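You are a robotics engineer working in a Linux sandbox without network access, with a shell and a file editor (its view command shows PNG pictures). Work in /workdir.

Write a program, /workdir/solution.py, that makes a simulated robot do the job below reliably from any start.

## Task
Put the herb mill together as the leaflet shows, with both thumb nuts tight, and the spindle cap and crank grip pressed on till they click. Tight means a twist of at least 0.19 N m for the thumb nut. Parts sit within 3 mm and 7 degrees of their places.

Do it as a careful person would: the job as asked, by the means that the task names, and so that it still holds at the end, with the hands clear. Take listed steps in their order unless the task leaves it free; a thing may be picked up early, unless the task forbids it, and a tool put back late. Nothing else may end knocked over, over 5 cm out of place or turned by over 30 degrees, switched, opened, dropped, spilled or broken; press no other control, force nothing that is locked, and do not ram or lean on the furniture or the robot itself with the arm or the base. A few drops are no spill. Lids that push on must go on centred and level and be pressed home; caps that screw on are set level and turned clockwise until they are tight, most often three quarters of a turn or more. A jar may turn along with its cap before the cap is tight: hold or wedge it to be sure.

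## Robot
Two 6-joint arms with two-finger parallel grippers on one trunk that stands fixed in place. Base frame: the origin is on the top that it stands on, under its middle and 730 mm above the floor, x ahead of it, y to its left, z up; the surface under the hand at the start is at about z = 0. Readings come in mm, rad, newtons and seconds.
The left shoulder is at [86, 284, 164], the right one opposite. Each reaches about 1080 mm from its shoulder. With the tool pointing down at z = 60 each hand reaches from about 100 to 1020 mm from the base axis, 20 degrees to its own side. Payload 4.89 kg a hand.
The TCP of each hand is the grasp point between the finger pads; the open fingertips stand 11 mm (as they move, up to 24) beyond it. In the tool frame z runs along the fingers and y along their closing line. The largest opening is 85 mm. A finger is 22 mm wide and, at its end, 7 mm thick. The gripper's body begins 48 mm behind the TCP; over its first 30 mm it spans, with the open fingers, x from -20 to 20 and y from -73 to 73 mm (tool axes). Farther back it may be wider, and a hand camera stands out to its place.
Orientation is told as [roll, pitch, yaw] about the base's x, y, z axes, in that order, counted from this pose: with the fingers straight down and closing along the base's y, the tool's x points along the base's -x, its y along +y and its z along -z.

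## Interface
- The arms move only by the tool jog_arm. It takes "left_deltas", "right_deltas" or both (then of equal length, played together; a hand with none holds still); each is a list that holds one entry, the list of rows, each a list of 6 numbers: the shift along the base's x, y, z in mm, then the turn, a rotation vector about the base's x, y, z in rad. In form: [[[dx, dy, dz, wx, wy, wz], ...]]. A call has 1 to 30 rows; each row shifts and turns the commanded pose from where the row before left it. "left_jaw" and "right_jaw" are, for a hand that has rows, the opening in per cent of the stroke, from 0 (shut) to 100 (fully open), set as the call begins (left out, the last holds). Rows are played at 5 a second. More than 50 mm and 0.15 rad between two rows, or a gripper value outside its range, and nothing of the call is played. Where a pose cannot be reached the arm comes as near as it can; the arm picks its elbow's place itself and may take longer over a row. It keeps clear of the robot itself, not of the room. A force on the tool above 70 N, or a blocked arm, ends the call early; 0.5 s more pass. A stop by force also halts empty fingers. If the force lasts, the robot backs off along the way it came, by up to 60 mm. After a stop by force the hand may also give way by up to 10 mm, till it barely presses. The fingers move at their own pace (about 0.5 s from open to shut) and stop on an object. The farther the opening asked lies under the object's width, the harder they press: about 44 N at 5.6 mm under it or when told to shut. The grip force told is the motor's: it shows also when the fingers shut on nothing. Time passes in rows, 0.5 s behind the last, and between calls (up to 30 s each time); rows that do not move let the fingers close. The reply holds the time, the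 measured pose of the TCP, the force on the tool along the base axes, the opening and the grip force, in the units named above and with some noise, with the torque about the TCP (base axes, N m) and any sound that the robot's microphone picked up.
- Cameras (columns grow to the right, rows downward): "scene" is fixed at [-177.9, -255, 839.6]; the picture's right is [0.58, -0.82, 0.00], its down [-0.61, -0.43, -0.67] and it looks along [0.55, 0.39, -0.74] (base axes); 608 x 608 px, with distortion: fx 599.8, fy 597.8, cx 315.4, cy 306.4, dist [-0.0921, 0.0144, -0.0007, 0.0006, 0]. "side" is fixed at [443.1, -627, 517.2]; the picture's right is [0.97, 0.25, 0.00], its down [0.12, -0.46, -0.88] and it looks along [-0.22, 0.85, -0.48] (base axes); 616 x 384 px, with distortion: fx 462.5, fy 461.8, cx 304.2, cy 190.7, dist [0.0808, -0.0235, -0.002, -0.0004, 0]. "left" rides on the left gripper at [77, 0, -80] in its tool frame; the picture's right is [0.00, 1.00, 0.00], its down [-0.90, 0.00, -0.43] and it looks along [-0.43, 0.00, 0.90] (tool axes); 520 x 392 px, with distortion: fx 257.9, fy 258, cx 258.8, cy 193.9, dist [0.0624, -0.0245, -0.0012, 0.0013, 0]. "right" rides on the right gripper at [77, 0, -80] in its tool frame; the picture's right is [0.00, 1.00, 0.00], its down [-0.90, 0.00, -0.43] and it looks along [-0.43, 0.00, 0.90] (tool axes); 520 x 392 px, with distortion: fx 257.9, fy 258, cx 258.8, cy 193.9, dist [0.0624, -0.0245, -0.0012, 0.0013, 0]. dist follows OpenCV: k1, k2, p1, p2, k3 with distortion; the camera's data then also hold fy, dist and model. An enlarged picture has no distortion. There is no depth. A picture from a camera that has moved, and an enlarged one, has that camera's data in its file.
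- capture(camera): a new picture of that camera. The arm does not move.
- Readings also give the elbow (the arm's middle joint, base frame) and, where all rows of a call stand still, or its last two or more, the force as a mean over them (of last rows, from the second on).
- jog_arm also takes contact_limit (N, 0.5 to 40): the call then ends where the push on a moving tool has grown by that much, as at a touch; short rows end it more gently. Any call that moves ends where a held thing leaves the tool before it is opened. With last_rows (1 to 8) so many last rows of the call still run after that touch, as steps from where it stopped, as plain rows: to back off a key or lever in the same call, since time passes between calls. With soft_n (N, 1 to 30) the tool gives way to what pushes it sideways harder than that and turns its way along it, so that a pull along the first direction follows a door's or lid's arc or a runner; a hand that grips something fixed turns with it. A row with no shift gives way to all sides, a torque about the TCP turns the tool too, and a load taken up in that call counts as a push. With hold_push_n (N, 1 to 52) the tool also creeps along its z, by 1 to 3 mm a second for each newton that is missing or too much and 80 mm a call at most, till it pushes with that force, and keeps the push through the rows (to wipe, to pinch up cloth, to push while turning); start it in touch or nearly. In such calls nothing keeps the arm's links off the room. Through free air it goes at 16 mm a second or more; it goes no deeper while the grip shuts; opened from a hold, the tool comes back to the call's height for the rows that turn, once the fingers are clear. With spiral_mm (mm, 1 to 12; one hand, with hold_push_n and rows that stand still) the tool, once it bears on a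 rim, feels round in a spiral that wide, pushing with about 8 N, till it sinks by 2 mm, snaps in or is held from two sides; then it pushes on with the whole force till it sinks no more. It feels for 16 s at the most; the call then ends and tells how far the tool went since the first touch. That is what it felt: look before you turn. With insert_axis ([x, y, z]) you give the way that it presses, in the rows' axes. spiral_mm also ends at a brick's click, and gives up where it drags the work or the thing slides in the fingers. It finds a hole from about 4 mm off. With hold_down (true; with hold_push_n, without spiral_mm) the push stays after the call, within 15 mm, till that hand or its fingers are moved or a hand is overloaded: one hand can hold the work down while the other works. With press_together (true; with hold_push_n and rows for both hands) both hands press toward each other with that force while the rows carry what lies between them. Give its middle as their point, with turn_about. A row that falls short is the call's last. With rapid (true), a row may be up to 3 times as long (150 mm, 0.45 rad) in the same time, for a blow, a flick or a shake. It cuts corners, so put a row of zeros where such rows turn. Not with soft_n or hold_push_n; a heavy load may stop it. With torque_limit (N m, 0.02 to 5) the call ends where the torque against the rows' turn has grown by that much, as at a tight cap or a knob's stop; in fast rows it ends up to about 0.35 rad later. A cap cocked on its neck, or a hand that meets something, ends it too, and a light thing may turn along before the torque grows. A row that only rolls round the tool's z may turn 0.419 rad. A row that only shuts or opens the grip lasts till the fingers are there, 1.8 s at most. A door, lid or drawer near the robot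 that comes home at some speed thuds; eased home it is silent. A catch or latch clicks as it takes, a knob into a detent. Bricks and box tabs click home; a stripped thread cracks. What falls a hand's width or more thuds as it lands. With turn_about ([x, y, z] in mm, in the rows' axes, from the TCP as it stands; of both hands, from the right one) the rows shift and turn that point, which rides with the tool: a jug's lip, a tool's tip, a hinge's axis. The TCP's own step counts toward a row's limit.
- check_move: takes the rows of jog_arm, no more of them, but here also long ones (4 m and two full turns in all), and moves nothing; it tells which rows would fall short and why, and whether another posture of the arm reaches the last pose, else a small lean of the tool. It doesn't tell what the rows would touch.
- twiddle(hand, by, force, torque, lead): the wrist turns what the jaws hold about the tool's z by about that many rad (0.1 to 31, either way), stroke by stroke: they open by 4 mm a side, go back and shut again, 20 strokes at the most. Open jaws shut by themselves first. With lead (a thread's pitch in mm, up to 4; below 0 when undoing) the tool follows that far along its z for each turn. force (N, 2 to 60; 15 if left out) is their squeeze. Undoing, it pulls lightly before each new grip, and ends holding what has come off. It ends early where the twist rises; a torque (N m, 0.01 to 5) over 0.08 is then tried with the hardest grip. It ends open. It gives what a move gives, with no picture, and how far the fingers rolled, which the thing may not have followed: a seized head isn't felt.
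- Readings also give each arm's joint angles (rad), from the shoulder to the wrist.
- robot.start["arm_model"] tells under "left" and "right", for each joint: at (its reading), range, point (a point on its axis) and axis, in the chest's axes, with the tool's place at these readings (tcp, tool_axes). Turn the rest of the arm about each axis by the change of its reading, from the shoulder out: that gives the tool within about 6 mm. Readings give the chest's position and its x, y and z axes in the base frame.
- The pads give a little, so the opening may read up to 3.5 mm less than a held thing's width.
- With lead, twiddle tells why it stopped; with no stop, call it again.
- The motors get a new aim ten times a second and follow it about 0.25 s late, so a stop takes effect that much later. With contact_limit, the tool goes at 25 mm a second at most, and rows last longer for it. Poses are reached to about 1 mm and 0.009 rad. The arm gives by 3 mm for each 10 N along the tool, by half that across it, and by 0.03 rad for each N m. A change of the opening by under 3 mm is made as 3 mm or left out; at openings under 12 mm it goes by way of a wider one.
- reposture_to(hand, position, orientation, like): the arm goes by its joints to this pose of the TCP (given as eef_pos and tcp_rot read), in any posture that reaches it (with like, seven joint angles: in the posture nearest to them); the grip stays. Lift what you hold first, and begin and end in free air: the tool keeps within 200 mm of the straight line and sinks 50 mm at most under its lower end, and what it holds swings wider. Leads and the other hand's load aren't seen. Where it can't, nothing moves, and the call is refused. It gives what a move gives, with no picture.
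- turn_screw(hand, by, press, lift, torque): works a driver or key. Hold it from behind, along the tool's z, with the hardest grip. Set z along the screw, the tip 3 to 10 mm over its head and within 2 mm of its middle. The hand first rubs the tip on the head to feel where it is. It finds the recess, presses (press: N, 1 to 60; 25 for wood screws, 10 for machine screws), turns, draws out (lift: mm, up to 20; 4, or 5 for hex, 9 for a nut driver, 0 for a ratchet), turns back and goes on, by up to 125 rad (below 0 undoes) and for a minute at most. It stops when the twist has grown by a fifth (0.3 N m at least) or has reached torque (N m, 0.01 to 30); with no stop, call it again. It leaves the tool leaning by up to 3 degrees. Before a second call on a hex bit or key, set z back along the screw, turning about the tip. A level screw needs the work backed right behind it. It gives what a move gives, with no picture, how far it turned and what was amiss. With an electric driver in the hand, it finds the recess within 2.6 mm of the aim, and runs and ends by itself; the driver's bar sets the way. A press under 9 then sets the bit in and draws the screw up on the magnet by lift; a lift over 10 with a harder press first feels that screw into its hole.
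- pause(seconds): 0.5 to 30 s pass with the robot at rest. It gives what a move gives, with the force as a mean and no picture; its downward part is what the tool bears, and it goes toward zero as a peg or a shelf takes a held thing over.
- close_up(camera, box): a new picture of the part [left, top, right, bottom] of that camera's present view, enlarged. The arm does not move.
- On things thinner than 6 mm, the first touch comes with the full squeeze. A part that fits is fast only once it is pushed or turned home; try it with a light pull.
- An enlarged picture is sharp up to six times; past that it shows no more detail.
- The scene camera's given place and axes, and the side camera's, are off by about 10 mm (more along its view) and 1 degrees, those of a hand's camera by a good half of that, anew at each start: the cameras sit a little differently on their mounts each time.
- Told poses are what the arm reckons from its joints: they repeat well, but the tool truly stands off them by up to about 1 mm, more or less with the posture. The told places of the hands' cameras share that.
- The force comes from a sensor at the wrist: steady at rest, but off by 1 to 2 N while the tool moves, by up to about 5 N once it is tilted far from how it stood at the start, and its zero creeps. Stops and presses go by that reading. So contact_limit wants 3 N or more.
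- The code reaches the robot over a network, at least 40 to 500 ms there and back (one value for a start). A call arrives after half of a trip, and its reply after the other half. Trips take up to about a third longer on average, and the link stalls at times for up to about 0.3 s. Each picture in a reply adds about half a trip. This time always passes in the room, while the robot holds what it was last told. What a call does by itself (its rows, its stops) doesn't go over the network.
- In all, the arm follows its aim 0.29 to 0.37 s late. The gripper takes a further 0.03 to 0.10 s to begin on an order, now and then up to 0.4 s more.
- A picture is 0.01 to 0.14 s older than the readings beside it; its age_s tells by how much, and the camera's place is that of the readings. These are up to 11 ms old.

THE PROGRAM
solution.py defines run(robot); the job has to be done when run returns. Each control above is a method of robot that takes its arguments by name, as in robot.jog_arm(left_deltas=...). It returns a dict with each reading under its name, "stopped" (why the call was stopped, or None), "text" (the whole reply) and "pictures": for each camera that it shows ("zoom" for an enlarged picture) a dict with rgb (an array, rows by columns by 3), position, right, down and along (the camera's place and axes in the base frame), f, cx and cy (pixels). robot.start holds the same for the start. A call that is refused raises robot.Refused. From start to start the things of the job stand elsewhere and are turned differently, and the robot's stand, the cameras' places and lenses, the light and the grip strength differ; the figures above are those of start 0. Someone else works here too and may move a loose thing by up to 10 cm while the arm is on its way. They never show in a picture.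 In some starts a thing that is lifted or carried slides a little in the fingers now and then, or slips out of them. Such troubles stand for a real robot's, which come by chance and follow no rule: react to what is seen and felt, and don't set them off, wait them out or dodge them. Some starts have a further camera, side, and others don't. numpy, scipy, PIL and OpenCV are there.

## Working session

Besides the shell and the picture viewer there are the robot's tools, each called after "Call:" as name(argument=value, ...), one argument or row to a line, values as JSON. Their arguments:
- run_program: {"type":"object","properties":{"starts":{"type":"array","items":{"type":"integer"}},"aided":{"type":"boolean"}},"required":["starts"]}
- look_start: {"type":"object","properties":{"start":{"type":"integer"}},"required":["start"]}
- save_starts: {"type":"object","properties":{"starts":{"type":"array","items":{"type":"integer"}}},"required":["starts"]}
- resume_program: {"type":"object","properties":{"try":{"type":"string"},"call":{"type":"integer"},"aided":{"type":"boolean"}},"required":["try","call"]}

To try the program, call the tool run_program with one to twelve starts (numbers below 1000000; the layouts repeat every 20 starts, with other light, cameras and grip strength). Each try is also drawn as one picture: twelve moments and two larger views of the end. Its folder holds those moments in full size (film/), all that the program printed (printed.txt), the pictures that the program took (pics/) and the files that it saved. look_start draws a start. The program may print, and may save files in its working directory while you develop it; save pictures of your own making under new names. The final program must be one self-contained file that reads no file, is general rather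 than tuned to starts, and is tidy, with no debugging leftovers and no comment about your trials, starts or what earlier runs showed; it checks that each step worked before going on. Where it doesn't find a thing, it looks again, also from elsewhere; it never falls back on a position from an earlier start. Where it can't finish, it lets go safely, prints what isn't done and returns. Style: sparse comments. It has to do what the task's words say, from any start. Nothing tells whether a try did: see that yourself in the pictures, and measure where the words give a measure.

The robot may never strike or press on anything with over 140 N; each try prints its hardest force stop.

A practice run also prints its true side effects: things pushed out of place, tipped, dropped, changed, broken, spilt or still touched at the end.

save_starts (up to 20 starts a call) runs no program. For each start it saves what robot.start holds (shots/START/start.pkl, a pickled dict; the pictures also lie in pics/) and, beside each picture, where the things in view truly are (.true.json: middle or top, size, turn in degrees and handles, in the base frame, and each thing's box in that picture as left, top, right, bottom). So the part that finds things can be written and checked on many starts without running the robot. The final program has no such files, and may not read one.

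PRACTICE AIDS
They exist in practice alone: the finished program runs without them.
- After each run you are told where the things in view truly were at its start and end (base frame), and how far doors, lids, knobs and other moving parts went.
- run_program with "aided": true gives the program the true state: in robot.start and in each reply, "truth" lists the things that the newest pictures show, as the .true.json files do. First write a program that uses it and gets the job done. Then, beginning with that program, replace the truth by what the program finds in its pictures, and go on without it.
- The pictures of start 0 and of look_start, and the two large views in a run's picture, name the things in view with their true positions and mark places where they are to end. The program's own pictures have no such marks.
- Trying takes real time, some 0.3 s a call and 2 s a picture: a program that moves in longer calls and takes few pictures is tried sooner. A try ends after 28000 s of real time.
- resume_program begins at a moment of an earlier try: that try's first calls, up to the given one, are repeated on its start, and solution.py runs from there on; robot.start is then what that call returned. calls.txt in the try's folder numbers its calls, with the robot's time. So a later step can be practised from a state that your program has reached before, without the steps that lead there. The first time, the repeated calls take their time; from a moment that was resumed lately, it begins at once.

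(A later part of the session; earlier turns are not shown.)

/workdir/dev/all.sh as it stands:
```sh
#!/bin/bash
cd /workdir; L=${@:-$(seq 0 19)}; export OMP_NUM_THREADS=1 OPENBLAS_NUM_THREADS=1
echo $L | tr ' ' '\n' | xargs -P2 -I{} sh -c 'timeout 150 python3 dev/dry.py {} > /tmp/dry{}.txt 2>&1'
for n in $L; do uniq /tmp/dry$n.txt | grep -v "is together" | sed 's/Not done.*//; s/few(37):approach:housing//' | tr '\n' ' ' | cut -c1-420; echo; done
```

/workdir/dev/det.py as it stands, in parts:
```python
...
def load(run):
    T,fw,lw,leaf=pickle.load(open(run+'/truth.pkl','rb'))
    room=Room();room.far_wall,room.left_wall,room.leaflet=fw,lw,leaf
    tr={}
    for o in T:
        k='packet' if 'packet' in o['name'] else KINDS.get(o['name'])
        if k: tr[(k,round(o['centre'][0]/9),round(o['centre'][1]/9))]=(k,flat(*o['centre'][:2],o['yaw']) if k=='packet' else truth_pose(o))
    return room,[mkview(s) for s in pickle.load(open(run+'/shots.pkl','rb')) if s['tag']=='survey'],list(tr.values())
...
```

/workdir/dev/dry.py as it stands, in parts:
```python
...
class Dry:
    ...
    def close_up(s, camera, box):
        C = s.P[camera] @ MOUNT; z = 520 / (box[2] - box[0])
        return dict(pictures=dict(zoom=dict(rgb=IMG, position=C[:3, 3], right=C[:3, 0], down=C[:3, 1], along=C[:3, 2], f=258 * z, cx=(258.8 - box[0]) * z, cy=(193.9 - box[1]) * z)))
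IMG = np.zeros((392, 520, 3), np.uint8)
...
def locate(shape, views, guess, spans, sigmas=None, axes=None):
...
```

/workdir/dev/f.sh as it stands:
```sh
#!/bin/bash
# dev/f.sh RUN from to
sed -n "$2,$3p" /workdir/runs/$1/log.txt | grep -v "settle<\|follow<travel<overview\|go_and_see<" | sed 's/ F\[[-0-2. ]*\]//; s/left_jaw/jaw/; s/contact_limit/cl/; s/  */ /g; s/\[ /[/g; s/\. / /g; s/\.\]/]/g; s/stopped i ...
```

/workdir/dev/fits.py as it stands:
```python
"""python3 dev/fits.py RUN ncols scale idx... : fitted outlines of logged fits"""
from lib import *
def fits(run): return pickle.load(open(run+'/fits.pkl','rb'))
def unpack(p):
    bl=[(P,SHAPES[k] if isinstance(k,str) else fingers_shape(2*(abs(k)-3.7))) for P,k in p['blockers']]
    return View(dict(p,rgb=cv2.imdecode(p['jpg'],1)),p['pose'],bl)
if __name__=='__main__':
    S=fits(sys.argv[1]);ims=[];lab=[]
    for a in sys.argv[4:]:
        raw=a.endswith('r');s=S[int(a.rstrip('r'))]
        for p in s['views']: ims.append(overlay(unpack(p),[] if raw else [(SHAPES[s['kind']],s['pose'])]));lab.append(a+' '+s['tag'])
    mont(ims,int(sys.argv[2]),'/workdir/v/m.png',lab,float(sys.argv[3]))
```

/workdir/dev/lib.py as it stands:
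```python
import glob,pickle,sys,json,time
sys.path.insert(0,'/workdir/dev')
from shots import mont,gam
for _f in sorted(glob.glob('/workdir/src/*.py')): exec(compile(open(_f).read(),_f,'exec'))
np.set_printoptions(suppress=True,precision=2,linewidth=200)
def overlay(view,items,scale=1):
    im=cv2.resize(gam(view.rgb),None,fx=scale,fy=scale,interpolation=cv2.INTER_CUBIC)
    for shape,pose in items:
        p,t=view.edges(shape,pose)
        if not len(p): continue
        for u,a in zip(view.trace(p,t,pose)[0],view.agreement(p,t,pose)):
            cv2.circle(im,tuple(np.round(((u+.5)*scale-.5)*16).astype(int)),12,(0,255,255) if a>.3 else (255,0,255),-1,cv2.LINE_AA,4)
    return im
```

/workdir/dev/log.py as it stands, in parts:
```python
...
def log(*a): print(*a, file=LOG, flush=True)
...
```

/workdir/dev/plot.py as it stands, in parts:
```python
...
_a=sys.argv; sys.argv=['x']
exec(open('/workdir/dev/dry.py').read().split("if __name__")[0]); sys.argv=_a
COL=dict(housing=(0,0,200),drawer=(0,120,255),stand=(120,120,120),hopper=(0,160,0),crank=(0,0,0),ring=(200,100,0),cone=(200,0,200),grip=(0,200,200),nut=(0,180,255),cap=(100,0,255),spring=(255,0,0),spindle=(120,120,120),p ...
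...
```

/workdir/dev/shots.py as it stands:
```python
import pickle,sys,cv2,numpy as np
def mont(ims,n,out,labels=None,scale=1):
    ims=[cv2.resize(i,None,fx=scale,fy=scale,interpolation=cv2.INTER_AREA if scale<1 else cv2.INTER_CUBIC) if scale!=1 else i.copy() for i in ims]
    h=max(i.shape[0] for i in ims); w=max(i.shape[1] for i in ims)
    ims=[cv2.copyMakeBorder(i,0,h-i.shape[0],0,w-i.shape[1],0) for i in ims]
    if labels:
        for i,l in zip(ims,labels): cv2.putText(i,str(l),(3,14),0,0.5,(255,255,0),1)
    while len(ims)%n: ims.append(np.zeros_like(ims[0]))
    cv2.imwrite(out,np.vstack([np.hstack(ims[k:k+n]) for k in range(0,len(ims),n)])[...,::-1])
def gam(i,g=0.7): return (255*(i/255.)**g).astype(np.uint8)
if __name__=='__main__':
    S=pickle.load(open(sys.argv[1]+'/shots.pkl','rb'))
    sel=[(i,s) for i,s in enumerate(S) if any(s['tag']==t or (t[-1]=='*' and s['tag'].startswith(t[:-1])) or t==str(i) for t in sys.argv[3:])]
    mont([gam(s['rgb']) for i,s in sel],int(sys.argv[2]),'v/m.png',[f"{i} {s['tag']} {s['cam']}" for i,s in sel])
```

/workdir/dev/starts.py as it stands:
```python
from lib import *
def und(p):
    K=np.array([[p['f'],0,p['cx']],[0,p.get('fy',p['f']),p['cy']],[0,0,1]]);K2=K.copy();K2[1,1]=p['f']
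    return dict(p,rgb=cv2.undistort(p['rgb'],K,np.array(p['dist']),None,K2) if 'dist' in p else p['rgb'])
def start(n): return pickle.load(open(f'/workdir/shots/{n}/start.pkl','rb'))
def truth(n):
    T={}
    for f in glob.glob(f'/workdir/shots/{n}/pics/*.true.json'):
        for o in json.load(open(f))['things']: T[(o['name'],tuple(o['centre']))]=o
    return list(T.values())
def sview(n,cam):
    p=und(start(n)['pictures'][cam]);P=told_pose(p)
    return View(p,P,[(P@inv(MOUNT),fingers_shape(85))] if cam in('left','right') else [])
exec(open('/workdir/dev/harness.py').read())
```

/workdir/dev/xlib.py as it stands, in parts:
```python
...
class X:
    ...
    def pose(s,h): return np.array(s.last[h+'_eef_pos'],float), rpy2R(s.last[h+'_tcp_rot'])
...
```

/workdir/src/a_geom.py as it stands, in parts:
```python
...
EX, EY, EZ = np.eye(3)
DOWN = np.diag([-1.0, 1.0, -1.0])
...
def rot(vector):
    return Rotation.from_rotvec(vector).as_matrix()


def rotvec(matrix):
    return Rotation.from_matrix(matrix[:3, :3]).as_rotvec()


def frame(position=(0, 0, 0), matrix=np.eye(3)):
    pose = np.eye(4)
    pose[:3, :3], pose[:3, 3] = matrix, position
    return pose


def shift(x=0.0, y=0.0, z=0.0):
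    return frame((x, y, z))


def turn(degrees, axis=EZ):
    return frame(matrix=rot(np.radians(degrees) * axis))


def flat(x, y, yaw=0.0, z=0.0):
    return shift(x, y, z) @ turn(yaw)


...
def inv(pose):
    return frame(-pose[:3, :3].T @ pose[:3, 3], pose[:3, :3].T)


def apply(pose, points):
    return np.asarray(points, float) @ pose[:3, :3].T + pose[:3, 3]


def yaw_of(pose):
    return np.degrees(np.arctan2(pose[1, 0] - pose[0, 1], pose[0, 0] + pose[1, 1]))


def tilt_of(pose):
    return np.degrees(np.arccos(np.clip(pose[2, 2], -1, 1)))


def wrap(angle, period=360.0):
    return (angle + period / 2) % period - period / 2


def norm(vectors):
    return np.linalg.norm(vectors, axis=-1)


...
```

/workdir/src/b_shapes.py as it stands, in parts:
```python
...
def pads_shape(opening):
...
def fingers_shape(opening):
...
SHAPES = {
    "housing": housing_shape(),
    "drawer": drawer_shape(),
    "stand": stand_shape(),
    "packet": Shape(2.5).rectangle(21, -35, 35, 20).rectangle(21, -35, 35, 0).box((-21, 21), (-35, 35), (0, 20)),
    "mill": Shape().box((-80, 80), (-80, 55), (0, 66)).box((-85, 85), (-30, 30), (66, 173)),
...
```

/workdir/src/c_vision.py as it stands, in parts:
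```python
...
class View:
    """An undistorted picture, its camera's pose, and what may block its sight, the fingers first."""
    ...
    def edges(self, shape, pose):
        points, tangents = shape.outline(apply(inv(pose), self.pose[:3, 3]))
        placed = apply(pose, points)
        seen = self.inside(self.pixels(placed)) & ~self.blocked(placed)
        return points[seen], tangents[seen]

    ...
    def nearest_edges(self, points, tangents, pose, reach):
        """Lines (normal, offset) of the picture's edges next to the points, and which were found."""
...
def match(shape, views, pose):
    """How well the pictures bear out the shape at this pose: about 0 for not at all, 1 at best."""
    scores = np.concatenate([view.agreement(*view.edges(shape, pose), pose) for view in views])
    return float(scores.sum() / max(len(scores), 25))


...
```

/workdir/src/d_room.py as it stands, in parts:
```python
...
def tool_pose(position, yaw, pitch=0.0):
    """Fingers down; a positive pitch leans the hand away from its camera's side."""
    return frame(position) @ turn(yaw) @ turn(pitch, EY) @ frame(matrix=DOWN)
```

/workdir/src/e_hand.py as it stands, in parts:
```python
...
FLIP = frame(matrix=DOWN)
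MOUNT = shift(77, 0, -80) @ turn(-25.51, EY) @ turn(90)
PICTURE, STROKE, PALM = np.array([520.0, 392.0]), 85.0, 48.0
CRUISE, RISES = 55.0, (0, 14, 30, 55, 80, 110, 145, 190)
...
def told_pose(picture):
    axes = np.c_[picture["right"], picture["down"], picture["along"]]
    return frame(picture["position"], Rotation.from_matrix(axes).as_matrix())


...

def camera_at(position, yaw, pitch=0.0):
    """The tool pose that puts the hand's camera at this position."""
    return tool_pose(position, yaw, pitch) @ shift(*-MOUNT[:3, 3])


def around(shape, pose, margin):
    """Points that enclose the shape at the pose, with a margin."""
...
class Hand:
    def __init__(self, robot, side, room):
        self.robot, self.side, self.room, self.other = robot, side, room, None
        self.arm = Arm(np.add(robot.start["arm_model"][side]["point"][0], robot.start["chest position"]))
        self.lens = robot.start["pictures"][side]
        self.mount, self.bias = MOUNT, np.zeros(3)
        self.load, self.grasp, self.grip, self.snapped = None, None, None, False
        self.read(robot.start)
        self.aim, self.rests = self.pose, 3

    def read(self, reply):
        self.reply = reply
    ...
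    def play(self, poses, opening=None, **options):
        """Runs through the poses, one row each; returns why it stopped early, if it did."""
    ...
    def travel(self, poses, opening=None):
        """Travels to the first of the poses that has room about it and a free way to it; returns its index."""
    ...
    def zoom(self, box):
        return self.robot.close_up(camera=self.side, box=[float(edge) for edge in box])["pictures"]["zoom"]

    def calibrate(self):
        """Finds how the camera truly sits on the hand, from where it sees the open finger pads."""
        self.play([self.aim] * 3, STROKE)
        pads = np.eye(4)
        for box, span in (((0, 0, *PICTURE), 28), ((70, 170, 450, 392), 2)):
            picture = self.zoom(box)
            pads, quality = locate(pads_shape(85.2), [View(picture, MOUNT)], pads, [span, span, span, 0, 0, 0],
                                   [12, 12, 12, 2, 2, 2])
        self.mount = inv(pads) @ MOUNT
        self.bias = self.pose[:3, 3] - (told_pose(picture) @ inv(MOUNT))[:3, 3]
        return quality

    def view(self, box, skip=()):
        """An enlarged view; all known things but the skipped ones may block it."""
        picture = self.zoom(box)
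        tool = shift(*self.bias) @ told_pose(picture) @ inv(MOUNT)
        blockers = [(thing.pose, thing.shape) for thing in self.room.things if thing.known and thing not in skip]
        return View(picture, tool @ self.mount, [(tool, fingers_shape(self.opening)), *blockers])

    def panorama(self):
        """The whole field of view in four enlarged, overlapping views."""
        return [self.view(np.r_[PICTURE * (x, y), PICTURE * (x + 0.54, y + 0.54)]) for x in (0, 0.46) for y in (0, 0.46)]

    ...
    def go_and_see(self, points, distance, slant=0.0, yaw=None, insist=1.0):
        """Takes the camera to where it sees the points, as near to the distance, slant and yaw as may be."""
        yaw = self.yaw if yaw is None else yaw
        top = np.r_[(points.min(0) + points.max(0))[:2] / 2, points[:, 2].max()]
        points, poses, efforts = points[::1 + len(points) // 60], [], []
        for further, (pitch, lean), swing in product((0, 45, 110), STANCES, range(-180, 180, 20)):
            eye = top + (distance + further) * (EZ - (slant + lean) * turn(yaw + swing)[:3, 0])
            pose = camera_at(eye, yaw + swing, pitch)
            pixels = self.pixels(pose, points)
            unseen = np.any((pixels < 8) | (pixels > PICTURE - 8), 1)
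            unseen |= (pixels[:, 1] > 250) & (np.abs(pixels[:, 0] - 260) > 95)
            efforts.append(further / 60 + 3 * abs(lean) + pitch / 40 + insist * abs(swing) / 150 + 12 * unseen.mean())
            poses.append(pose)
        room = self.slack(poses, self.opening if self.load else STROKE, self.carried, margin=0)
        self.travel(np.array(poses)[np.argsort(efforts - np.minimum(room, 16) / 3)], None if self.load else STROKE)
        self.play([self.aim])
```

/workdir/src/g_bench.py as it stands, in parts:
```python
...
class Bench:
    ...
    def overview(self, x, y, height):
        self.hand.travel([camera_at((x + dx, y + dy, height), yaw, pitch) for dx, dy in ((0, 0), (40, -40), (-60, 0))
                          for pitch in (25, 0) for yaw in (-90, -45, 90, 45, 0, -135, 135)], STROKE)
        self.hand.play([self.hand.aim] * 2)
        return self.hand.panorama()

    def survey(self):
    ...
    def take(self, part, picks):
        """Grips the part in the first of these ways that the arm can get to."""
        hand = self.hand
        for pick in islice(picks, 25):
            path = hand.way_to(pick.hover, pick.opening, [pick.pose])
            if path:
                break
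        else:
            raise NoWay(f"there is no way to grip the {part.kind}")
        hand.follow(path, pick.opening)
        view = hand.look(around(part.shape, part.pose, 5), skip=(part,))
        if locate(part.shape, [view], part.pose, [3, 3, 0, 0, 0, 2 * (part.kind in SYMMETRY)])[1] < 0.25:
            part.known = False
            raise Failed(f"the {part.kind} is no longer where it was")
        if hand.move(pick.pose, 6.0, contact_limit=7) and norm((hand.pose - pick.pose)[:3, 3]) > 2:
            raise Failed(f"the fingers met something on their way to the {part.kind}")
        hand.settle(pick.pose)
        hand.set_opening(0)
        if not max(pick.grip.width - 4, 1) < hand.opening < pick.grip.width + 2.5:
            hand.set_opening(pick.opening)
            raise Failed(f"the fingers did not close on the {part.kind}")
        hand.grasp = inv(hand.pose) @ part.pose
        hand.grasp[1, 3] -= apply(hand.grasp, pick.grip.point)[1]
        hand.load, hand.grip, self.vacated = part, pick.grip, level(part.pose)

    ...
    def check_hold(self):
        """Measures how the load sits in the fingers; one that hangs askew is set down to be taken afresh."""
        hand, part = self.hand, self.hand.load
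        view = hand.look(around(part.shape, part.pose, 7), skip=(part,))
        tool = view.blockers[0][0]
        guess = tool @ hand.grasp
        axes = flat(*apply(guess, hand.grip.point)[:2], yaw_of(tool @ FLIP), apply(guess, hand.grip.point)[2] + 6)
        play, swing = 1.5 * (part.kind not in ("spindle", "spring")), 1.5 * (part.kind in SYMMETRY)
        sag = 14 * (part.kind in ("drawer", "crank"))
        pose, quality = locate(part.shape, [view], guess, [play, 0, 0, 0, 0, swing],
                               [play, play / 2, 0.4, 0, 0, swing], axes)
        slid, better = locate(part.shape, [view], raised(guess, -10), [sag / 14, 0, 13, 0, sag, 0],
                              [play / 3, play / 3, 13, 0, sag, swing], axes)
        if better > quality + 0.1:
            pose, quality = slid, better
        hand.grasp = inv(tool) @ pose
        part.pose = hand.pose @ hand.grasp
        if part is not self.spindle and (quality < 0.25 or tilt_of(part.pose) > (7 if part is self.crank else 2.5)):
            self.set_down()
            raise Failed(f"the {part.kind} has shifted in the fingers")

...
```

```bash
cd /workdir; cat > dev/cal8.py <<'E'
from lib import *
def pic(run,n):
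    d=json.load(open(f'{run}/pics/{n:03d}_zoom.json')); d['rgb']=cv2.imread(f'{run}/pics/{n:03d}_zoom.png')[...,::-1].copy(); return d
def six(p): return np.r_[p[:3, 3], np.degrees(rotvec(p))]
def cal(run,ns=(2,3)):
    pads=np.eye(4); out=[]
    for n,span in zip(ns,(28,2)):
        v=View(pic(run,n),MOUNT); pads,q=locate(pads_shape(85.2),[v],pads,[span,span,span,0,0,0],[12,12,12,2,2,2]); out.append((v,pads,q))
    return out
if __name__=='__main__':
    for run in sorted(glob.glob('/workdir/runs/032*')):
        o=cal(run); v=o[1][0]; old,qo=locate(pads_shape(85.2),[v],np.eye(4),[14,14,14,0,0,0],[8,8,8,1.5,1.5,1.5])
        print(run[-7:],*[f'{six(inv(MOUNT)@inv(p)@MOUNT)} q{q:.2f}' for p,q in [o[0][1:],o[1][1:],(old,qo)]])
E
python3 dev/cal8.py; git -C /workdir log --oneline 2>/dev/null | head -3; ls runs/031_start38 runs/031_start38/pics | head -20
```

```text
start24 [ 7.79  3.34 -8.43  0.37 -0.81  0.15] q0.87 [ 7.91  3.41 -8.49  0.38 -0.86  0.18] q0.90 [ 7.83  3.37 -8.48  0.36 -0.82  0.17] q0.90
start25 [ 0.4  -0.51 -8.54  0.18 -0.24  0.14] q0.92 [ 0.45 -0.68 -8.48  0.06 -0.28  0.12] q0.95 [ 0.42 -0.62 -8.51  0.09 -0.26  0.13] q0.95
start26 [-1.66 -1.51 -4.72  0.29  0.32 -0.01] q0.92 [-1.73 -1.49 -4.75  0.29  0.34 -0.03] q0.94 [-1.72 -1.5  -4.75  0.28  0.33 -0.03] q0.94
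start27 [ 3.13  7.26  8.2   0.39  0.42 -0.12] q0.92 [ 3.06  7.18  8.21  0.32  0.44 -0.13] q0.95 [ 3.1   7.12  8.24  0.27  0.43 -0.11] q0.95
start28 [  1.46  -4.39 -13.86   0.35  -0.25   0.62] q0.89 [  1.49  -4.49 -13.86   0.28  -0.27   0.61] q0.90 [  1.39  -4.53 -13.84   0.25  -0.23   0.59] q0.90
start30 [-2.51  0.61  3.64  0.36 -0.13  0.25] q0.88 [-2.49  0.69  3.57  0.39 -0.15  0.25] q0.91 [-2.53  0.66  3.58  0.37 -0.13  0.25] q0.91
start31 [ 0.73  1.   -2.59  0.65  0.33 -0.24] q0.90 [ 0.73  0.93 -2.56  0.59  0.33 -0.23] q0.93 [ 0.78  0.89 -2.54  0.56  0.31 -0.22] q0.93
start34 [ 3.16  1.36 10.7   0.36  0.63  0.12] q0.92 [ 3.23  1.37 10.7   0.35  0.59  0.14] q0.94 [ 3.26  1.36 10.71  0.34  0.57  0.14] q0.94
start42 [  2.14   1.08 -12.55   0.2    0.32   0.06] q0.90 [  2.22   1.01 -12.53   0.14   0.27   0.05] q0.92 [  2.28   1.07 -12.55   0.17   0.26   0.08] q0.92
start43 [-0.53  2.78 11.43  0.09 -0.27  0.02] q0.90 [-0.41  2.71 11.47  0.02 -0.32  0.06] q0.90 [-0.43  2.71 11.47  0.02 -0.31  0.06] q0.90
start58 [ 4.48  2.61 -4.41  0.32 -0.46 -0.11] q0.92 [ 4.61  2.57 -4.42  0.28 -0.52 -0.1 ] q0.93 [ 4.52  2.53 -4.41  0.25 -0.48 -0.11] q0.93
start73 [ 3.44  2.96 -5.5   0.03  0.09 -0.28] q0.91 [ 3.31  2.79 -5.45 -0.1   0.14 -0.32] q0.92 [ 3.34  2.8  -5.45 -0.09  0.12 -0.32] q0.92
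runs/031_start38:
calls.txt
film
film.png
fits.pkl
log.txt
pics
printed.txt
solution.py

runs/031_start38/pics:
000_left.json
000_left.png
000_right.json
000_right.png
000_scene.json
000_scene.png
000_side.json
000_side.png
002_zoom.json
```

```bash
cd /workdir; cat > dev/cal9.py <<'E'
from fits import *
from cal8 import cal, six
def housing_views(run):
    S=fits(run); L=open(run+'/log.txt').read().split('\n'); on=False; out=[]
    for l in L:
        if l.startswith('== slip_on spindle'): on=True
        if l.startswith('== screw_on'): break
        if on and l.strip().startswith('fit') and ' housing q' in l:
            s=S[int(l.split()[0][3:])]; out.append((unpack(s['views'][0]),s['pose']))
    return out
def bundle(obs,pad=None,w=1.0,extra=False):
    """obs: (view,pose). unknown: camera correction (6, camera axes), housing (x,y,yaw), [f scale]"""
    H0=flat(*np.mean([p[:2,3] for v,p in obs],0),yaw_of(obs[0][1])); sh=SHAPES['housing']; items=[]
    for v,p in obs+([pad] if pad else []):
        shape=sh if not(pad and v is pad[0]) else pads_shape(85.2)
        pts,tan=v.edges(shape,p); n,d,ok=v.nearest_edges(pts,tan,p,2.0); items.append((v,pts[ok],n[ok],d[ok],shape is not sh,p))
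    def res(x):
        C=frame(x[:3],rot(np.radians(x[3:6]))); H=H0@flat(*x[6:9]); r=[]
        for v,pts,n,d,ispad,p in items:
            loc=apply(inv(v.pose@C)@(p if ispad else H),pts); px=loc[:,:2]/loc[:,2:]*v.focal*(1+x[9]/100)+v.centre
            r.append((np.sum(px*n,1)-d)*(w if ispad else 1))
        return np.r_[np.concatenate(r),x[:6]/[3,3,3,2,2,2],x[9]*(0.1 if extra else 1e3)]
    from scipy.optimize import least_squares
    s=least_squares(res,np.zeros(10),loss='soft_l1',f_scale=.5); r=res(s.x)
    return s.x,H0@flat(*s.x[6:9]),np.median(np.abs(r)),np.median(np.abs(res(np.zeros(10))))
if __name__=='__main__':
  for run in sys.argv[1:]:
    try: obs=housing_views(run)
    except Exception as e: print(run,e); continue
    if len(obs)<4: continue
    v,pads,q=cal(run)[1]; x,H,m,m0=bundle(obs); x2,H2,m2,_=bundle(obs,(v,pads),3); x3,_,m3,_=bundle(obs,(v,pads),3,True)
    sp=np.array([p[:2,3] for v,p in obs]); 
    print(run[-11:],len(obs),f'spread {norm(sp-H2[:2,3]).max():.1f}',x[:6],f'{m0:.2f}>{m:.2f} | +pad',x2[:6],f'{m2:.2f} | f {x3[9]:.2f} {m3:.2f}')
E
cd dev; python3 cal9.py ../runs/032* ../runs/031_start{12,14,17,19,21,22}
```

```text
032_start24 11 spread 0.8 [-0.51 -0.89 -0.05 -0.29  0.17 -0.48] 0.62>0.45 | +pad [-0.1  -0.37  0.06 -0.18  0.03 -0.05] 0.48 | f 0.14 0.47
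032_start25 10 spread 0.3 [-0.36  0.03 -0.05  0.02  0.09 -0.05] 0.39>0.37 | +pad [-0.12  0.04 -0.03  0.02  0.03 -0.05] 0.37 | f 0.06 0.36
032_start26 10 spread 1.0 [ 4.64 -0.34 -0.05 -0.3   0.05  0.13] 0.50>0.39 | +pad [-0.16 -0.39  0.11 -0.25  0.07 -0.03] 0.41 | f -0.19 0.39
032_start27 11 spread 4.7 [ 0.23  2.05  0.48 -0.25 -0.11  0.32] 0.96>0.40 | +pad [ 0.39 -0.53  0.18 -0.44 -0.21  0.03] 0.62 | f -0.44 0.61
032_start28 16 spread 0.7 [ 0.48 -2.86 -1.42 -0.14 -0.04  0.02] 0.59>0.49 | +pad [-0.02 -0.19 -0.13 -0.06  0.01  0.01] 0.57 | f -0.07 0.57
032_start30 10 spread 0.5 [ 0.17 -0.26  0.23 -0.13 -0.1   0.1 ] 0.53>0.41 | +pad [ 0.22 -0.17  0.07 -0.11 -0.11  0.03] 0.42 | f 0.20 0.40
032_start31 10 spread 0.5 [ 0.71 -0.36  0.22 -0.04 -0.27  0.27] 0.61>0.53 | +pad [ 0.33  0.03  0.03  0.04 -0.14  0.06] 0.54 | f 0.21 0.51
032_start34 10 spread 0.4 [-0.04 -0.18 -0.09 -0.05 -0.03 -0.12] 0.42>0.36 | +pad [ 0.2  -0.   -0.   -0.   -0.1   0.03] 0.37 | f -0.01 0.38
032_start42 10 spread 0.3 [ 0.26 -0.25  0.47 -0.04 -0.1   0.01] 0.57>0.40 | +pad [ 0.28 -0.1   0.21 -0.03 -0.11  0.05] 0.44 | f 0.45 0.39
032_start58 17 spread 0.9 [ 1.18 -0.17  0.68 -0.17 -0.21  0.28] 0.74>0.61 | +pad [ 0.37 -0.29  0.44 -0.17 -0.07  0.18] 0.66 | f 0.45 0.62
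032_start73 10 spread 0.4 [ 0.76 -0.3   0.2  -0.12 -0.2  -0.08] 0.53>0.39 | +pad [ 0.4  -0.13  0.11 -0.08 -0.15  0.1 ] 0.42 | f 0.26 0.40Traceback (most recent call last):
  File "/workdir/dev/cal9.py", line 31, in <module>
    v,pads,q=cal(run)[1]; x,H,m,m0=bundle(obs); x2,H2,m2,_=bundle(obs,(v,pads),3); x3,_,m3,_=bundle(obs,(v,pads),3,True)
             ~~~^^^^^
  File "/workdir/dev/cal8.py", line 8, in cal
    v=View(pic(run,n),MOUNT); pads,q=locate(pads_shape(85.2),[v],pads,[span,span,span,0,0,0],[12,12,12,2,2,2]); out.append((v,pads,q))
           ~~~^^^^^^^
  File "/workdir/dev/cal8.py", line 3, in pic
    d=json.load(open(f'{run}/pics/{n:03d}_zoom.json')); d['rgb']=cv2.imread(f'{run}/pics/{n:03d}_zoom.png')[...,::-1].copy(); return d
                ~~~~^^^^^^^^^^^^^^^^^^^^^^^^^^^^^^^^^
FileNotFoundError: [Errno 2] No such file or directory: '../runs/031_start12/pics/003_zoom.json'
```

```bash
cd /workdir/dev; cat > cal10.py <<'E'
from fits import *
import re
for run in sys.argv[1:]:
    L=open(run+'/log.txt').read().split('\n'); P=[]
    for l in L:
        m=re.match(r'#(\d+) t\d+ \S+ l \[([^\]]*)\] \[([^\]]*)\]',l)
        if m:
            f=f'{run}/pics/{int(m[1])+1:03d}_zoom.json'
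            try: d=json.load(open(f))
            except Exception: continue
            T=told_pose(d)@inv(MOUNT); pos=np.array(m[2].split(),float); e=np.array(m[3].split(),float)
            if abs(wrap(yaw_of(T@FLIP)-e[2]))<2 or tilt_of(T@FLIP)>10: P.append((T,pos))
    P=[p for p in P if norm(p[1]-p[0][:3,3])<15]
    A=np.vstack([np.c_[np.eye(3),T[:3,:3]] for T,p in P]); b=np.concatenate([p-T[:3,3] for T,p in P])
    x=np.linalg.lstsq(A,b,rcond=None)[0]; print(run[-11:],len(P),'base',x[:3],'tool',x[3:],'rms',np.std(A@x-b).round(2),'first',P[0][1]-P[0][0][:3,3])
E
python3 cal10.py ../runs/032*; ls ../runs/032_start27/pics | wc -l
```

```text
032_start24 2 base [-0.    0.05 -2.41] tool [0.6  0.71 2.41] rms 2.61 first [-0.6   0.77 -0.3 ]
032_start25 3 base [ 0.63 -0.08 82.59] tool [-0.15 -0.18 81.91] rms 0.38 first [ 0.84 -0.16 -0.26]
032_start26 5 base [ 0.93 -1.53  0.63] tool [1.58 0.04 2.2 ] rms 2.09 first [-0.38 -0.69 -0.39]
032_start27 5 base [ 2.73 -1.11 18.82] tool [ 0.29 -3.9  17.28] rms 3.79 first [2.76 1.2  0.86]
032_start28 2 base [-0.96 -0.92  3.22] tool [ 1.46  1.19 -3.22] rms 0.27 first [-2.42  0.28  5.98]
032_start30 2 base [ 0.74 -0.12  3.25] tool [ 0.    0.5  -3.26] rms 3.82 first [ 0.7   0.36 -0.1 ]
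032_start31 2 base [-0.88  0.66  0.03] tool [ 0.18 -0.29 -0.03] rms 0.09 first [-1.06  0.37  0.23]
032_start34 4 base [13.87 -5.9   1.87] tool [12.46  1.39  5.31] rms 2.63 first [ 0.8  -0.79 -0.21]
032_start42 3 base [ 0.68 -0.18 -2.76] tool [ 0.13 -0.01  1.04] rms 2.7 first [ 0.74 -0.43 -0.25]
032_start43 1 base [0.27 0.21 0.07] tool [-0.27  0.21 -0.07] rms 0.0 first [0.54 0.43 0.15]
032_start58 1 base [-0.24  0.45 -0.04] tool [0.24 0.45 0.04] rms 0.0 first [-0.47  0.9  -0.08]
032_start73 2 base [-6.06  5.5   1.5 ] tool [-6.84 -5.38  0.4 ] rms 0.87 first [ 1.02  0.65 -0.29]
1350
```

```bash
cd /workdir; for s in 27 28 25; do head -3 runs/032_start$s/log.txt | cut -c1-150; for n in 000_left 002_zoom 003_zoom; do cut -c1-150 runs/032_start$s/pics/$n.json | tr -d '\n'| cut -c1-150; echo; done; done; python3 - <<'E'
import sys; sys.path.insert(0,'/workdir/dev')
from lib import *
for n in range(20):
    s=pickle.load(open(f'/workdir/shots/{n}/start.pkl','rb'))
    P=frame(s['left_eef_pos'],Rotation.from_euler('xyz',s['left_tcp_rot']).as_matrix()@DOWN)
    print(n,(P[:3,3]-(told_pose(s['pictures']['left'])@inv(MOUNT))[:3,3]),end='; ')
E
```

```text
#1 t1 calibrate<measure_room<run l [452.7 331.1 310.8] [0. 0. 0.] w85.1 g0 F[ 0.  0. -0.]  left_jaw=100 
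      TRUTH housing [340.0, 87.0, 52.0] yaw -97.0 tilt 0 z [0.0, 104.0]
      TRUTH drawer [174.0, 140.0, 19.0] yaw -30.0 tilt 0 z [0.0, 38.0]
{"position": [373.0, 329.9, 390.0], "right": [-0.0001, 1.0, -0.0002], "down": [0.9029, 0.0002, 0.4299], "along": [0.4299, -0.0001, -0.9029], "f": 257.

{"position": [373.0, 329.9, 390.0], "right": [-0.0001, 1.0, -0.0002], "down": [0.9029, 0.0003, 0.43], "along": [0.43, -0.0001, -0.9029], "f": 264.7, "

{"position": [373.0, 329.9, 390.0], "right": [-0.0002, 1.0, -0.0002], "down": [0.9029, 0.0003, 0.43], "along": [0.43, -0.0001, -0.9029], "f": 362.2, "

#1 t1 calibrate<measure_room<run l [484.7 282.9 361.2] [ 0.  0. -0.] w85.3 g0 F[ 0. -0. -0.]  left_jaw=100 
      TRUTH housing [399.0, 31.0, 52.0] yaw -87.0 tilt 0 z [0.0, 104.0]
      TRUTH drawer [251.0, 283.0, 19.0] yaw 86.0 tilt 0 z [0.0, 38.0]
{"position": [410.1, 282.9, 435.3], "right": [0.0013, 1.0, -0.0009], "down": [0.9024, -0.0009, 0.4309], "along": [0.4309, -0.0014, -0.9024], "f": 257.

{"position": [410.1, 282.8, 435.2], "right": [0.0013, 1.0, -0.0009], "down": [0.9024, -0.0009, 0.4309], "along": [0.4309, -0.0014, -0.9024], "f": 264.

{"position": [410.1, 282.9, 435.2], "right": [0.0014, 1.0, -0.0009], "down": [0.9024, -0.0009, 0.4309], "along": [0.4309, -0.0014, -0.9024], "f": 362.

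#1 t2 calibrate<measure_room<run l [450.3 334.6 287.1] [0. 0. 0.] w85.3 g0 F[ 0. -0.  0.]  left_jaw=100 
      TRUTH housing [378.0, 100.0, 52.0] yaw -90.0 tilt 0 z [0.0, 104.0]
      TRUTH drawer [142.0, 242.0, 19.0] yaw -144.0 tilt 0 z [0.0, 38.0]
{"position": [372.4, 334.7, 367.3], "right": [0.0006, 1.0, 0.0013], "down": [0.9022, -0.001, 0.4312], "along": [0.4312, 0.0009, -0.9022], "f": 257.9, 

{"position": [372.4, 334.7, 367.3], "right": [0.0006, 1.0, 0.0013], "down": [0.9021, -0.001, 0.4313], "along": [0.4313, 0.0009, -0.9021], "f": 264.7, 

{"position": [372.4, 334.7, 367.3], "right": [0.0006, 1.0, 0.0013], "down": [0.9022, -0.001, 0.4313], "along": [0.4313, 0.0009, -0.9022], "f": 362.2, 

0 [-0.86  0.32  0.34]; 1 [-0.4   0.93 -0.  ]; 2 [-0.35  0.91 -0.25]; 3 [-0.47  0.71 -0.38]; 4 [ 0.36 -0.66 -0.34]; 5 [-0.56  0.6  -0.05]; 6 [-0.38 -0.67  0.81]; 7 [ 0.4   0.64 -0.21]; 8 [-0.78 -0.15 -0.38]; 9 [-0.94  0.31 -0.24]; 10 [-0.53 -0.96  0.16]; 11 [-1.13  0.21 -0.23]; 12 [-0.69 -0.72 -0.19]; 13 [ 0.78  0.43 -0.03]; 14 [-1.13  0.29 -0.13]; 15 [ 0.54  0.84 -0.25]; 16 [ 0.17  0.91 -0.43]; 17 [-0.96 -0.07 -0.06]; 18 [-0.91 -0.04 -0.22]; 19 [ 0.44 -0.68 -0.26]; 
```

```bash
cd /workdir/dev; cat > cal10.py <<'E'
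from fits import *
import re
for run in sys.argv[1:]:
    L=open(run+'/log.txt').read().split('\n'); P=[]; S=fits(run); pos=None
    for l in L:
        m=re.match(r'#(\d+) t\d+ \S+ l \[([^\]]*)\] \[([^\]]*)\]',l)
        if m: pos=np.array(m[2].split(),float)
        elif l.strip().startswith('fit') and 'is_seated' not in l and pos is not None:
            P.append((S[int(l.split()[0][3:])]['views'][-1]['blockers'][0][0],pos)); pos=None
    P=[p for p in P if norm(p[1]-p[0][:3,3])<15]
    A=np.vstack([np.c_[np.eye(3),T[:3,:3]] for T,p in P]); b=np.concatenate([p-T[:3,3] for T,p in P])
    x=np.linalg.lstsq(A,b,rcond=None)[0]; print(run[-11:],len(P),'base',x[:3],'tool',x[3:],'rms',np.std(b).round(2),np.std(A@x-b).round(2))
E
python3 cal10.py ../runs/032* ../runs/031* ../runs/030*
```

```text
032_start24 74 base [ 0.02 -0.17  0.19] tool [ 0.03 -0.1   0.07] rms 0.21 0.16
032_start25 54 base [ 0.01 -0.19 -0.23] tool [ 0.03 -0.01 -0.25] rms 0.18 0.16
032_start26 57 base [-0.22 -0.04 -0.28] tool [ 0.06  0.04 -0.4 ] rms 0.22 0.16
032_start27 83 base [-2.91 -0.19 -1.17] tool [-2.87  0.01 -1.51] rms 1.71 0.15
032_start28 87 base [ 3.03  0.15 -5.89] tool [ 2.96  0.04 -6.01] rms 1.69 0.15
032_start30 58 base [0.04 0.04 0.  ] tool [-0.   -0.11  0.15] rms 0.18 0.16
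032_start31 88 base [ 0.17  0.1  -0.67] tool [ 0.02 -0.05 -0.25] rms 0.3 0.16
032_start34 58 base [ 0.05  0.41 -0.16] tool [ 0.05 -0.08 -0.09] rms 0.26 0.16
032_start42 68 base [ 0.08  0.06 -0.01] tool [ 0.04  0.06 -0.11] rms 0.15 0.14
032_start43 75 base [ 0.13 -0.18 -0.49] tool [ 0.07  0.05 -0.17] rms 0.24 0.15
032_start58 112 base [-0.1  -0.04 -0.29] tool [ 0.04  0.09 -0.13] rms 0.16 0.14
032_start73 78 base [-0.05 -0.14 -0.03] tool [ 0.01 -0.01 -0.03] rms 0.16 0.15
031_start11 48 base [ 0.16 -0.01 -0.14] tool [ 0.07 -0.07 -0.17] rms 0.17 0.15
031_start12 57 base [-0.02 -0.34 -0.09] tool [ 0.03  0.07 -0.11] rms 0.21 0.15
031_start14 63 base [ 0.22 -0.44 -0.11] tool [ 0.04  0.12 -0.03] rms 0.34 0.17
031_start17 59 base [-0.08  0.07 -0.33] tool [ 0.03  0.   -0.15] rms 0.2 0.16
031_start19 53 base [-0.25  0.    0.15] tool [ 0.03 -0.18 -0.02] rms 0.24 0.15
031_start21 64 base [-0.17  0.15 -0.3 ] tool [ 0.02 -0.06 -0.16] rms 0.22 0.15
031_start22 66 base [ 0.87  0.36 -1.88] tool [ 0.91 -0.04 -1.87] rms 0.6 0.16
031_start29 57 base [ 0.   -0.06 -0.21] tool [ 0.08 -0.02 -0.13] rms 0.17 0.16
031_start35 65 base [ 0.21 -0.37  0.17] tool [ 0.05  0.01 -0.06] rms 0.33 0.19Traceback (most recent call last):
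  File "/workdir/dev/cal10.py", line 11, in <module>
    A=np.vstack([np.c_[np.eye(3),T[:3,:3]] for T,p in P]); b=np.concatenate([p-T[:3,3] for T,p in P])
    return _nx.concatenate(arrs, 0, dtype=dtype, casting=casting)
           ~~~~~~~~~~~~~~~^^^^^^^^^^^^^^^^^^^^^^^^^^^^^^^^^^^^^^^
ValueError: need at least one array to concatenate
```

```bash
cd /workdir; grep -n "MOUNT\|bias\|camera_at\|told_pose" src/*; python3 - <<'E'
import sys; sys.path.insert(0,'/workdir/dev'); from ed import *
sub('e_hand',('MOUNT = shift(77, 0, -80) @ turn(-25.51, EY) @ turn(90)\n',''),
('''def camera_at(position, yaw, pitch=0.0):
    """The tool pose that puts the hand's camera at this position."""
    return tool_pose(position, yaw, pitch) @ shift(*-MOUNT[:3, 3])


''',''),
('''        self.mount, self.bias = MOUNT, np.zeros(3)
''',''),
('''        self.aim, self.rests = self.pose, 3
''','''        self.aim, self.rests = self.pose, 3
        self.mount = inv(self.pose) @ told_pose(self.lens)
'''),
('''        return self.robot.close_up(camera=self.side, box=[float(edge) for edge in box])["pictures"]["zoom"]
''','''        reply = self.robot.close_up(camera=self.side, box=[float(edge) for edge in box])
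        self.read(reply)
        return reply["pictures"]["zoom"]

    def camera_at(self, position, yaw, pitch=0.0):
        """The tool pose that puts the hand's camera at this position."""
        return tool_pose(position, yaw, pitch) @ shift(*-self.mount[:3, 3])
'''),
('''            picture = self.zoom(box)
            pads, quality = locate(pads_shape(85.2), [View(picture, MOUNT)], pads, [span, span, span, 0, 0, 0],
                                   [12, 12, 12, 2, 2, 2])
        self.mount = inv(pads) @ MOUNT
        self.bias = self.pose[:3, 3] - (told_pose(picture) @ inv(MOUNT))[:3, 3]
''','''            view = View(self.zoom(box), told)
            pads, quality = locate(pads_shape(85.2), [view], pads, [span] * 3 + [0] * 3, [12, 12, 12, 2, 2, 2])
        self.mount = inv(pads) @ told
'''),
('''        pads = np.eye(4)
''','''        pads, told = np.eye(4), inv(self.pose) @ told_pose(self.zoom((0, 0, *PICTURE)))
'''),
('''        tool = shift(*self.bias) @ told_pose(picture) @ inv(MOUNT)
''',''),
('''View(picture, tool @ self.mount, [(tool, fingers_shape(self.opening)), *blockers])''','''View(picture, self.pose @ self.mount, [(self.pose, fingers_shape(self.opening)), *blockers])'''),
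('pose = camera_at(eye','pose = self.camera_at(eye'))
sub('e_hand',('''        pads, told = np.eye(4), inv(self.pose) @ told_pose(self.zoom((0, 0, *PICTURE)))
''','''        pads, told = np.eye(4), self.told_mount
'''),('''        self.mount = inv(self.pose) @ told_pose(self.lens)
''','''        self.mount = self.told_mount = inv(self.pose) @ told_pose(self.lens)
'''))
sub('g_bench',('''        self.hand.travel([camera_at((x + dx, y + dy, height), yaw, pitch) for dx, dy in ((0, 0), (40, -40), (-60, 0))
                          for pitch in (25, 0) for yaw in (-90, -45, 90, 45, 0, -135, 135)], STROKE)
        self.hand.play([self.hand.aim] * 2)
        return self.hand.panorama()
''','''        hand = self.hand
        hand.travel([hand.camera_at((x + dx, y + dy, height), yaw, pitch) for dx, dy in ((0, 0), (40, -40), (-60, 0))
                     for pitch in (25, 0) for yaw in (-90, -45, 90, 45, 0, -135, 135)], STROKE)
        hand.play([hand.aim] * 2)
        return hand.panorama()
'''),
('''        tool = view.blockers[0][0]
        guess = tool @ hand.grasp
''','''        guess = part.pose
'''),('yaw_of(tool @ FLIP)','yaw_of(hand.pose @ FLIP)'),
('''        hand.grasp = inv(tool) @ pose
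        part.pose = hand.pose @ hand.grasp
''','''        hand.grasp, part.pose = inv(hand.pose) @ pose, pose
'''))
sub('/workdir/dev/dry.py',("C = s.P[camera] @ MOUNT;","C = s.P[camera] @ shift(77, 0, -80) @ turn(-25.51, EY) @ turn(90);"),("return dict(pictures=dict(zoom","return dict(s.r, text='', pictures=dict(zoom"))
E
dev/all.sh 0; grep -n "^!!\|force on the tool\|blocked" runs/032_start58/log.txt | cut -c1-220 | head -50
```

```text
src/d_room.py:55:MOUNTING, POLE = Thing("mount", np.eye(4)), string((-10, 0, 130), (-270, 0, 850), 30, 28)
src/d_room.py:71:        gaps[near] = np.minimum(gaps[near], MOUNTING.gaps(centres[near]))
src/e_hand.py:4:MOUNT = shift(77, 0, -80) @ turn(-25.51, EY) @ turn(90)
src/e_hand.py:19:def told_pose(picture):
src/e_hand.py:28:def camera_at(position, yaw, pitch=0.0):
src/e_hand.py:30:    return tool_pose(position, yaw, pitch) @ shift(*-MOUNT[:3, 3])
src/e_hand.py:44:        self.mount, self.bias = MOUNT, np.zeros(3)
src/e_hand.py:242:            pads, quality = locate(pads_shape(85.2), [View(picture, MOUNT)], pads, [span, span, span, 0, 0, 0],
src/e_hand.py:244:        self.mount = inv(pads) @ MOUNT
src/e_hand.py:245:        self.bias = self.pose[:3, 3] - (told_pose(picture) @ inv(MOUNT))[:3, 3]
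src/e_hand.py:251:        tool = shift(*self.bias) @ told_pose(picture) @ inv(MOUNT)
src/e_hand.py:277:            pose = camera_at(eye, yaw + swing, pitch)
src/g_bench.py:80:        self.hand.travel([camera_at((x + dx, y + dy, height), yaw, pitch) for dx, dy in ((0, 0), (40, -40), (-60, 0))
--- 0 The nut took a twist of 0.30 N m.    clock 563 calls 258 cpu 23 site[-18.  51.   0.] out:ring>260,230 out:nut>350,-70 pitch:cone:25 out:cone>200,200 PINCH lean90 head-50 

257:!! slide_in: the drawer did not go into its opening
276:!! slide_in: the drawer slipped out of the fingers
386:!! slip_on: the spring did not go on
404:!! slip_on: the spring did not go on
793:!! screw_on: the nut did not come tight
891:!! screw_on: the fingers did not close on the nut
936:!! screw_on: the fingers did not close on the nut
988:!! slip_on: the crank slipped out of the fingers
1073:#919 t1516 follow<travel<approach l [251.9 288.4 207.8] [-0. -0. -8.] w25.1 g32 F[0. 0. 0.]   the left upper arm leant on something, up to 29 N | stopped in row 14 (left hand): the arm was blocked (upper arm on some
1084:!! slip_on: the left hand did not get through
1085:!! pinch_on: the left hand did not get through
1150:!! press_on: the cap slipped out of the fingers
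1235:!! press_on: the cap is nowhere to be seen
1321:!! press_on: the cap is nowhere to be seen
1406:#1565 t2316 follow<travel<go_and_see l [ 678.4 -233.3   76.8] [   5.   46. -173.] w85.1 g0 F[-4.  1.  4.]  left_jaw=100 stopped in row 18 (left hand): the force on the tool passed its limit at 84 N (the readings are
1408:!! sweep: the left hand did not get through
1409:!! press_on: the left hand did not get through
1415:!! press_on: the left hand did not get through
1418:#1571 t2321 follow<travel<go_and_see l [ 685.2 -230.1   65.4] [   6.   46. -177.] w85.5 g0 F[-20.   3.  12.]  left_jaw=100 stopped in row 2 (left hand): the force on the tool passed its limit at 70 N (the readings a
1419:!! press_on: the left hand did not get through
```

```bash
cd /workdir; dev/f.sh 032_start58 236 258 190; echo ....; dev/f.sh 032_start58 366 404 170
```

```text
 fit62 check_mill<approach housing q0.76 d[0.9 -1 0 0 0 -0.1] at [188 258.3 0 ] yaw 22.4
 TRUTH drawer [227.0, 161.0, 32.0] yaw 21.0 tilt 0 z [12.0, 51.0]
#208 t330 slide_in<fit<run l [227.7 159.2 42.3] [0 0 -69] w55.9 g31 cl=5  TOUCH
 TRUTH drawer [223.0, 172.0, 31.0] yaw 21.0 tilt 0 z [11.0, 50.0]
#209 t331 slide_in<fit<run l [232.4 148.7 42.4] [0 0 -69] w55.9 g32 
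#210 t333 rise<slide_in<fit l [232.3 148.9 96.3] [0 0 -69] w55.9 g32 
 TRUTH drawer [227.0, 162.0, 85.0] yaw 21.0 tilt 0 z [65.0, 104.0]
== set_down 
#212 t337 follow<travel<set_down l [157.2 -99.5 62.4] [-0 0 -2] w55.9 g31 
 TRUTH drawer [144.0, -99.0, 49.0] yaw 88.0 tilt 3 z [27.0, 70.0]
#213 t340 set_down<slide_in<fit l [157.7 -100 34.5] [-0 0 -2] w55.9 g32 cl=4  TOUCH
 TRUTH drawer [145.0, -99.0, 21.0] yaw 88.0 tilt 2 z [0.0, 42.0]
#214 t342 set_opening<let_go<set_down l [157.7 -100 34.5] [-0 0 -2] w68.0 g0 jaw=79.9 
 TRUTH drawer [145.0, -99.0, 19.0] yaw 88.0 tilt 0 z [0.0, 38.0]
#215 t343 rise<set_down<slide_in l [157.7 -100 73 ] [-0 0 -2] w68.0 g0 
#217 t347 follow<travel<go_and_see l [231 257.5 175.7] [-0 20 -1] w85.1 g0 jaw=100 
 fit63 measure_mill<slide_in housing q0.82 d[-0.5 0.6 0 0 0 0.1] at [186.2 259.2 0 ] yaw 22.6
!! slide_in: the drawer did not go into its opening
#220 t350 rise<back_off<fit l [231.1 257.5 175.7] [-0 20 -1] w85.1 g0 
....
 fit95 check_mill<approach housing q0.77 d[0.2 0.3 0 0 0 0.1] at [186.2 261.3 0 ] yaw 22.8
#326 t491 lower<slip_on<fit l [186 260.8 119.1] [0 -0 -82] w14.4 g32 cl=4 
 TRUTH spring [186.0, 261.0, 100.0] yaw -62.0 tilt 0 z [93.0, 106.0]
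 fit96 check_mill<lower housing q0.78 d[0.3 0.2 0 0 0 0 ] at [186.3 261.3 0 ] yaw 22.8
#328 t504 lower<slip_on<fit l [186.2 260.8 114.9] [0 -0 -82] w14.4 g32 hold_push_n=6 spiral_mm=3 left hand out of reach, approached as far as the arm can: row 1, 2 (row 1
 TRUTH spring [186.0, 261.0, 95.0] yaw -62.0 tilt 0 z [89.0, 101.0]
#329 t505 lower<slip_on<fit l [186.2 260.8 114.9] [0 -0 -82] w14.4 g32 cl=4 
 fit97 check_mill<lower housing q0.80 d[0.4 0 0 0 0 -0 ] at [186.5 261.2 0 ] yaw 22.7
#331 t518 lower<slip_on<fit l [186.2 260.8 114.9] [0 -0 -82] w14.4 g32 hold_push_n=6 spiral_mm=3 left hand out of reach, approached as far as the arm can: row 1, 2 (row 1
#332 t520 rise<lower<slip_on l [185.9 260.9 187.9] [-0 -0 -82] w14.4 g32 
 fit98 check_hold<lower spring q0.67 d[-0 -0 0.1 0 0 0 ] at [185.8 260.5 162.1] yaw -7.4
 fit99 check_hold<lower spring q0.67 d[-0 -0 10.1 0 0 0 ] at [185.8 260.5 162.2] yaw -7.4
#335 t523 follow<travel<go_and_see l [192.5 216.6 175.9] [0 20 -83] w14.4 g32 
 TRUTH spring [192.0, 224.0, 158.0] yaw -61.0 tilt 20 z [149.0, 167.0]
 fit100 measure_mill<lower housing q0.76 d[0.5 -0.1 0 0 0 0 ] at [186.6 261.1 0 ] yaw 22.8
 fit101 measure_mill<lower spindle q0.86 d[-0.1 0.1 0.1 0.2 -0.1 -0.7] at [186.5 261.1 48.1] yaw 25.7
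!! slip_on: the spring did not go on
#339 t526 rise<back_off<fit l [192.5 216.6 176 ] [0 20 -83] w14.1 g32 
== slip_on spring
#341 t529 follow<travel<approach l [186.3 260.7 188.8] [0 -1 -82] w14.1 g32 
 fit102 check_hold<approach spring q0.73 d[0 -0 0 0 0 0] at [186.6 260.8 163.2] yaw -7.3
 fit103 check_hold<approach spring q0.73 d[0 -0 10.1 0 0 0 ] at [186.6 260.8 163.2] yaw -7.3
 fit104 check_mill<approach housing q0.77 d[-0 0.7 0 0 0 0.1] at [186.3 261.7 0 ] yaw 22.9
#344 t536 lower<slip_on<fit l [186.5 261.2 119 ] [0 -1 -82] w14.1 g32 cl=4 
 fit105 check_mill<lower housing q0.79 d[-0.3 0.2 0 0 0 -0.1] at [186.2 261.2 0 ] yaw 22.7
#346 t550 lower<slip_on<fit l [186.5 261.2 119 ] [0 -1 -82] w14.1 g32 hold_push_n=6 spiral_mm=3 left hand out of reach, approached as far as the arm can: row 1, 2 (row 1:
#347 t552 rise<lower<slip_on l [186.2 261.1 192.7] [0 -1 -82] w14.1 g32 
 TRUTH spring [186.0, 261.0, 173.0] yaw -61.0 tilt 1 z [167.0, 179.0]
 fit106 check_hold<lower spring q0.69 d[0 -0 0 0 0 0] at [186.2 260.8 167 ] yaw -7.3
 fit107 check_hold<lower spring q0.69 d[0 -0 10 0 0 0] at [186.2 260.8 167 ] yaw -7.3
#350 t554 follow<travel<go_and_see l [193.4 216.7 175.2] [0 20 -82] w14.1 g32 
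 fit108 measure_mill<lower housing q0.76 d[-0.3 -0.2 0 0 0 0 ] at [186.4 260.8 0 ] yaw 22.8
 fit109 measure_mill<lower spindle q0.84 d[-0 0.1 -0 0.2 0 -1.1] at [186.3 260.9 48 ] yaw 24.7
!! slip_on: the spring did not go on
```

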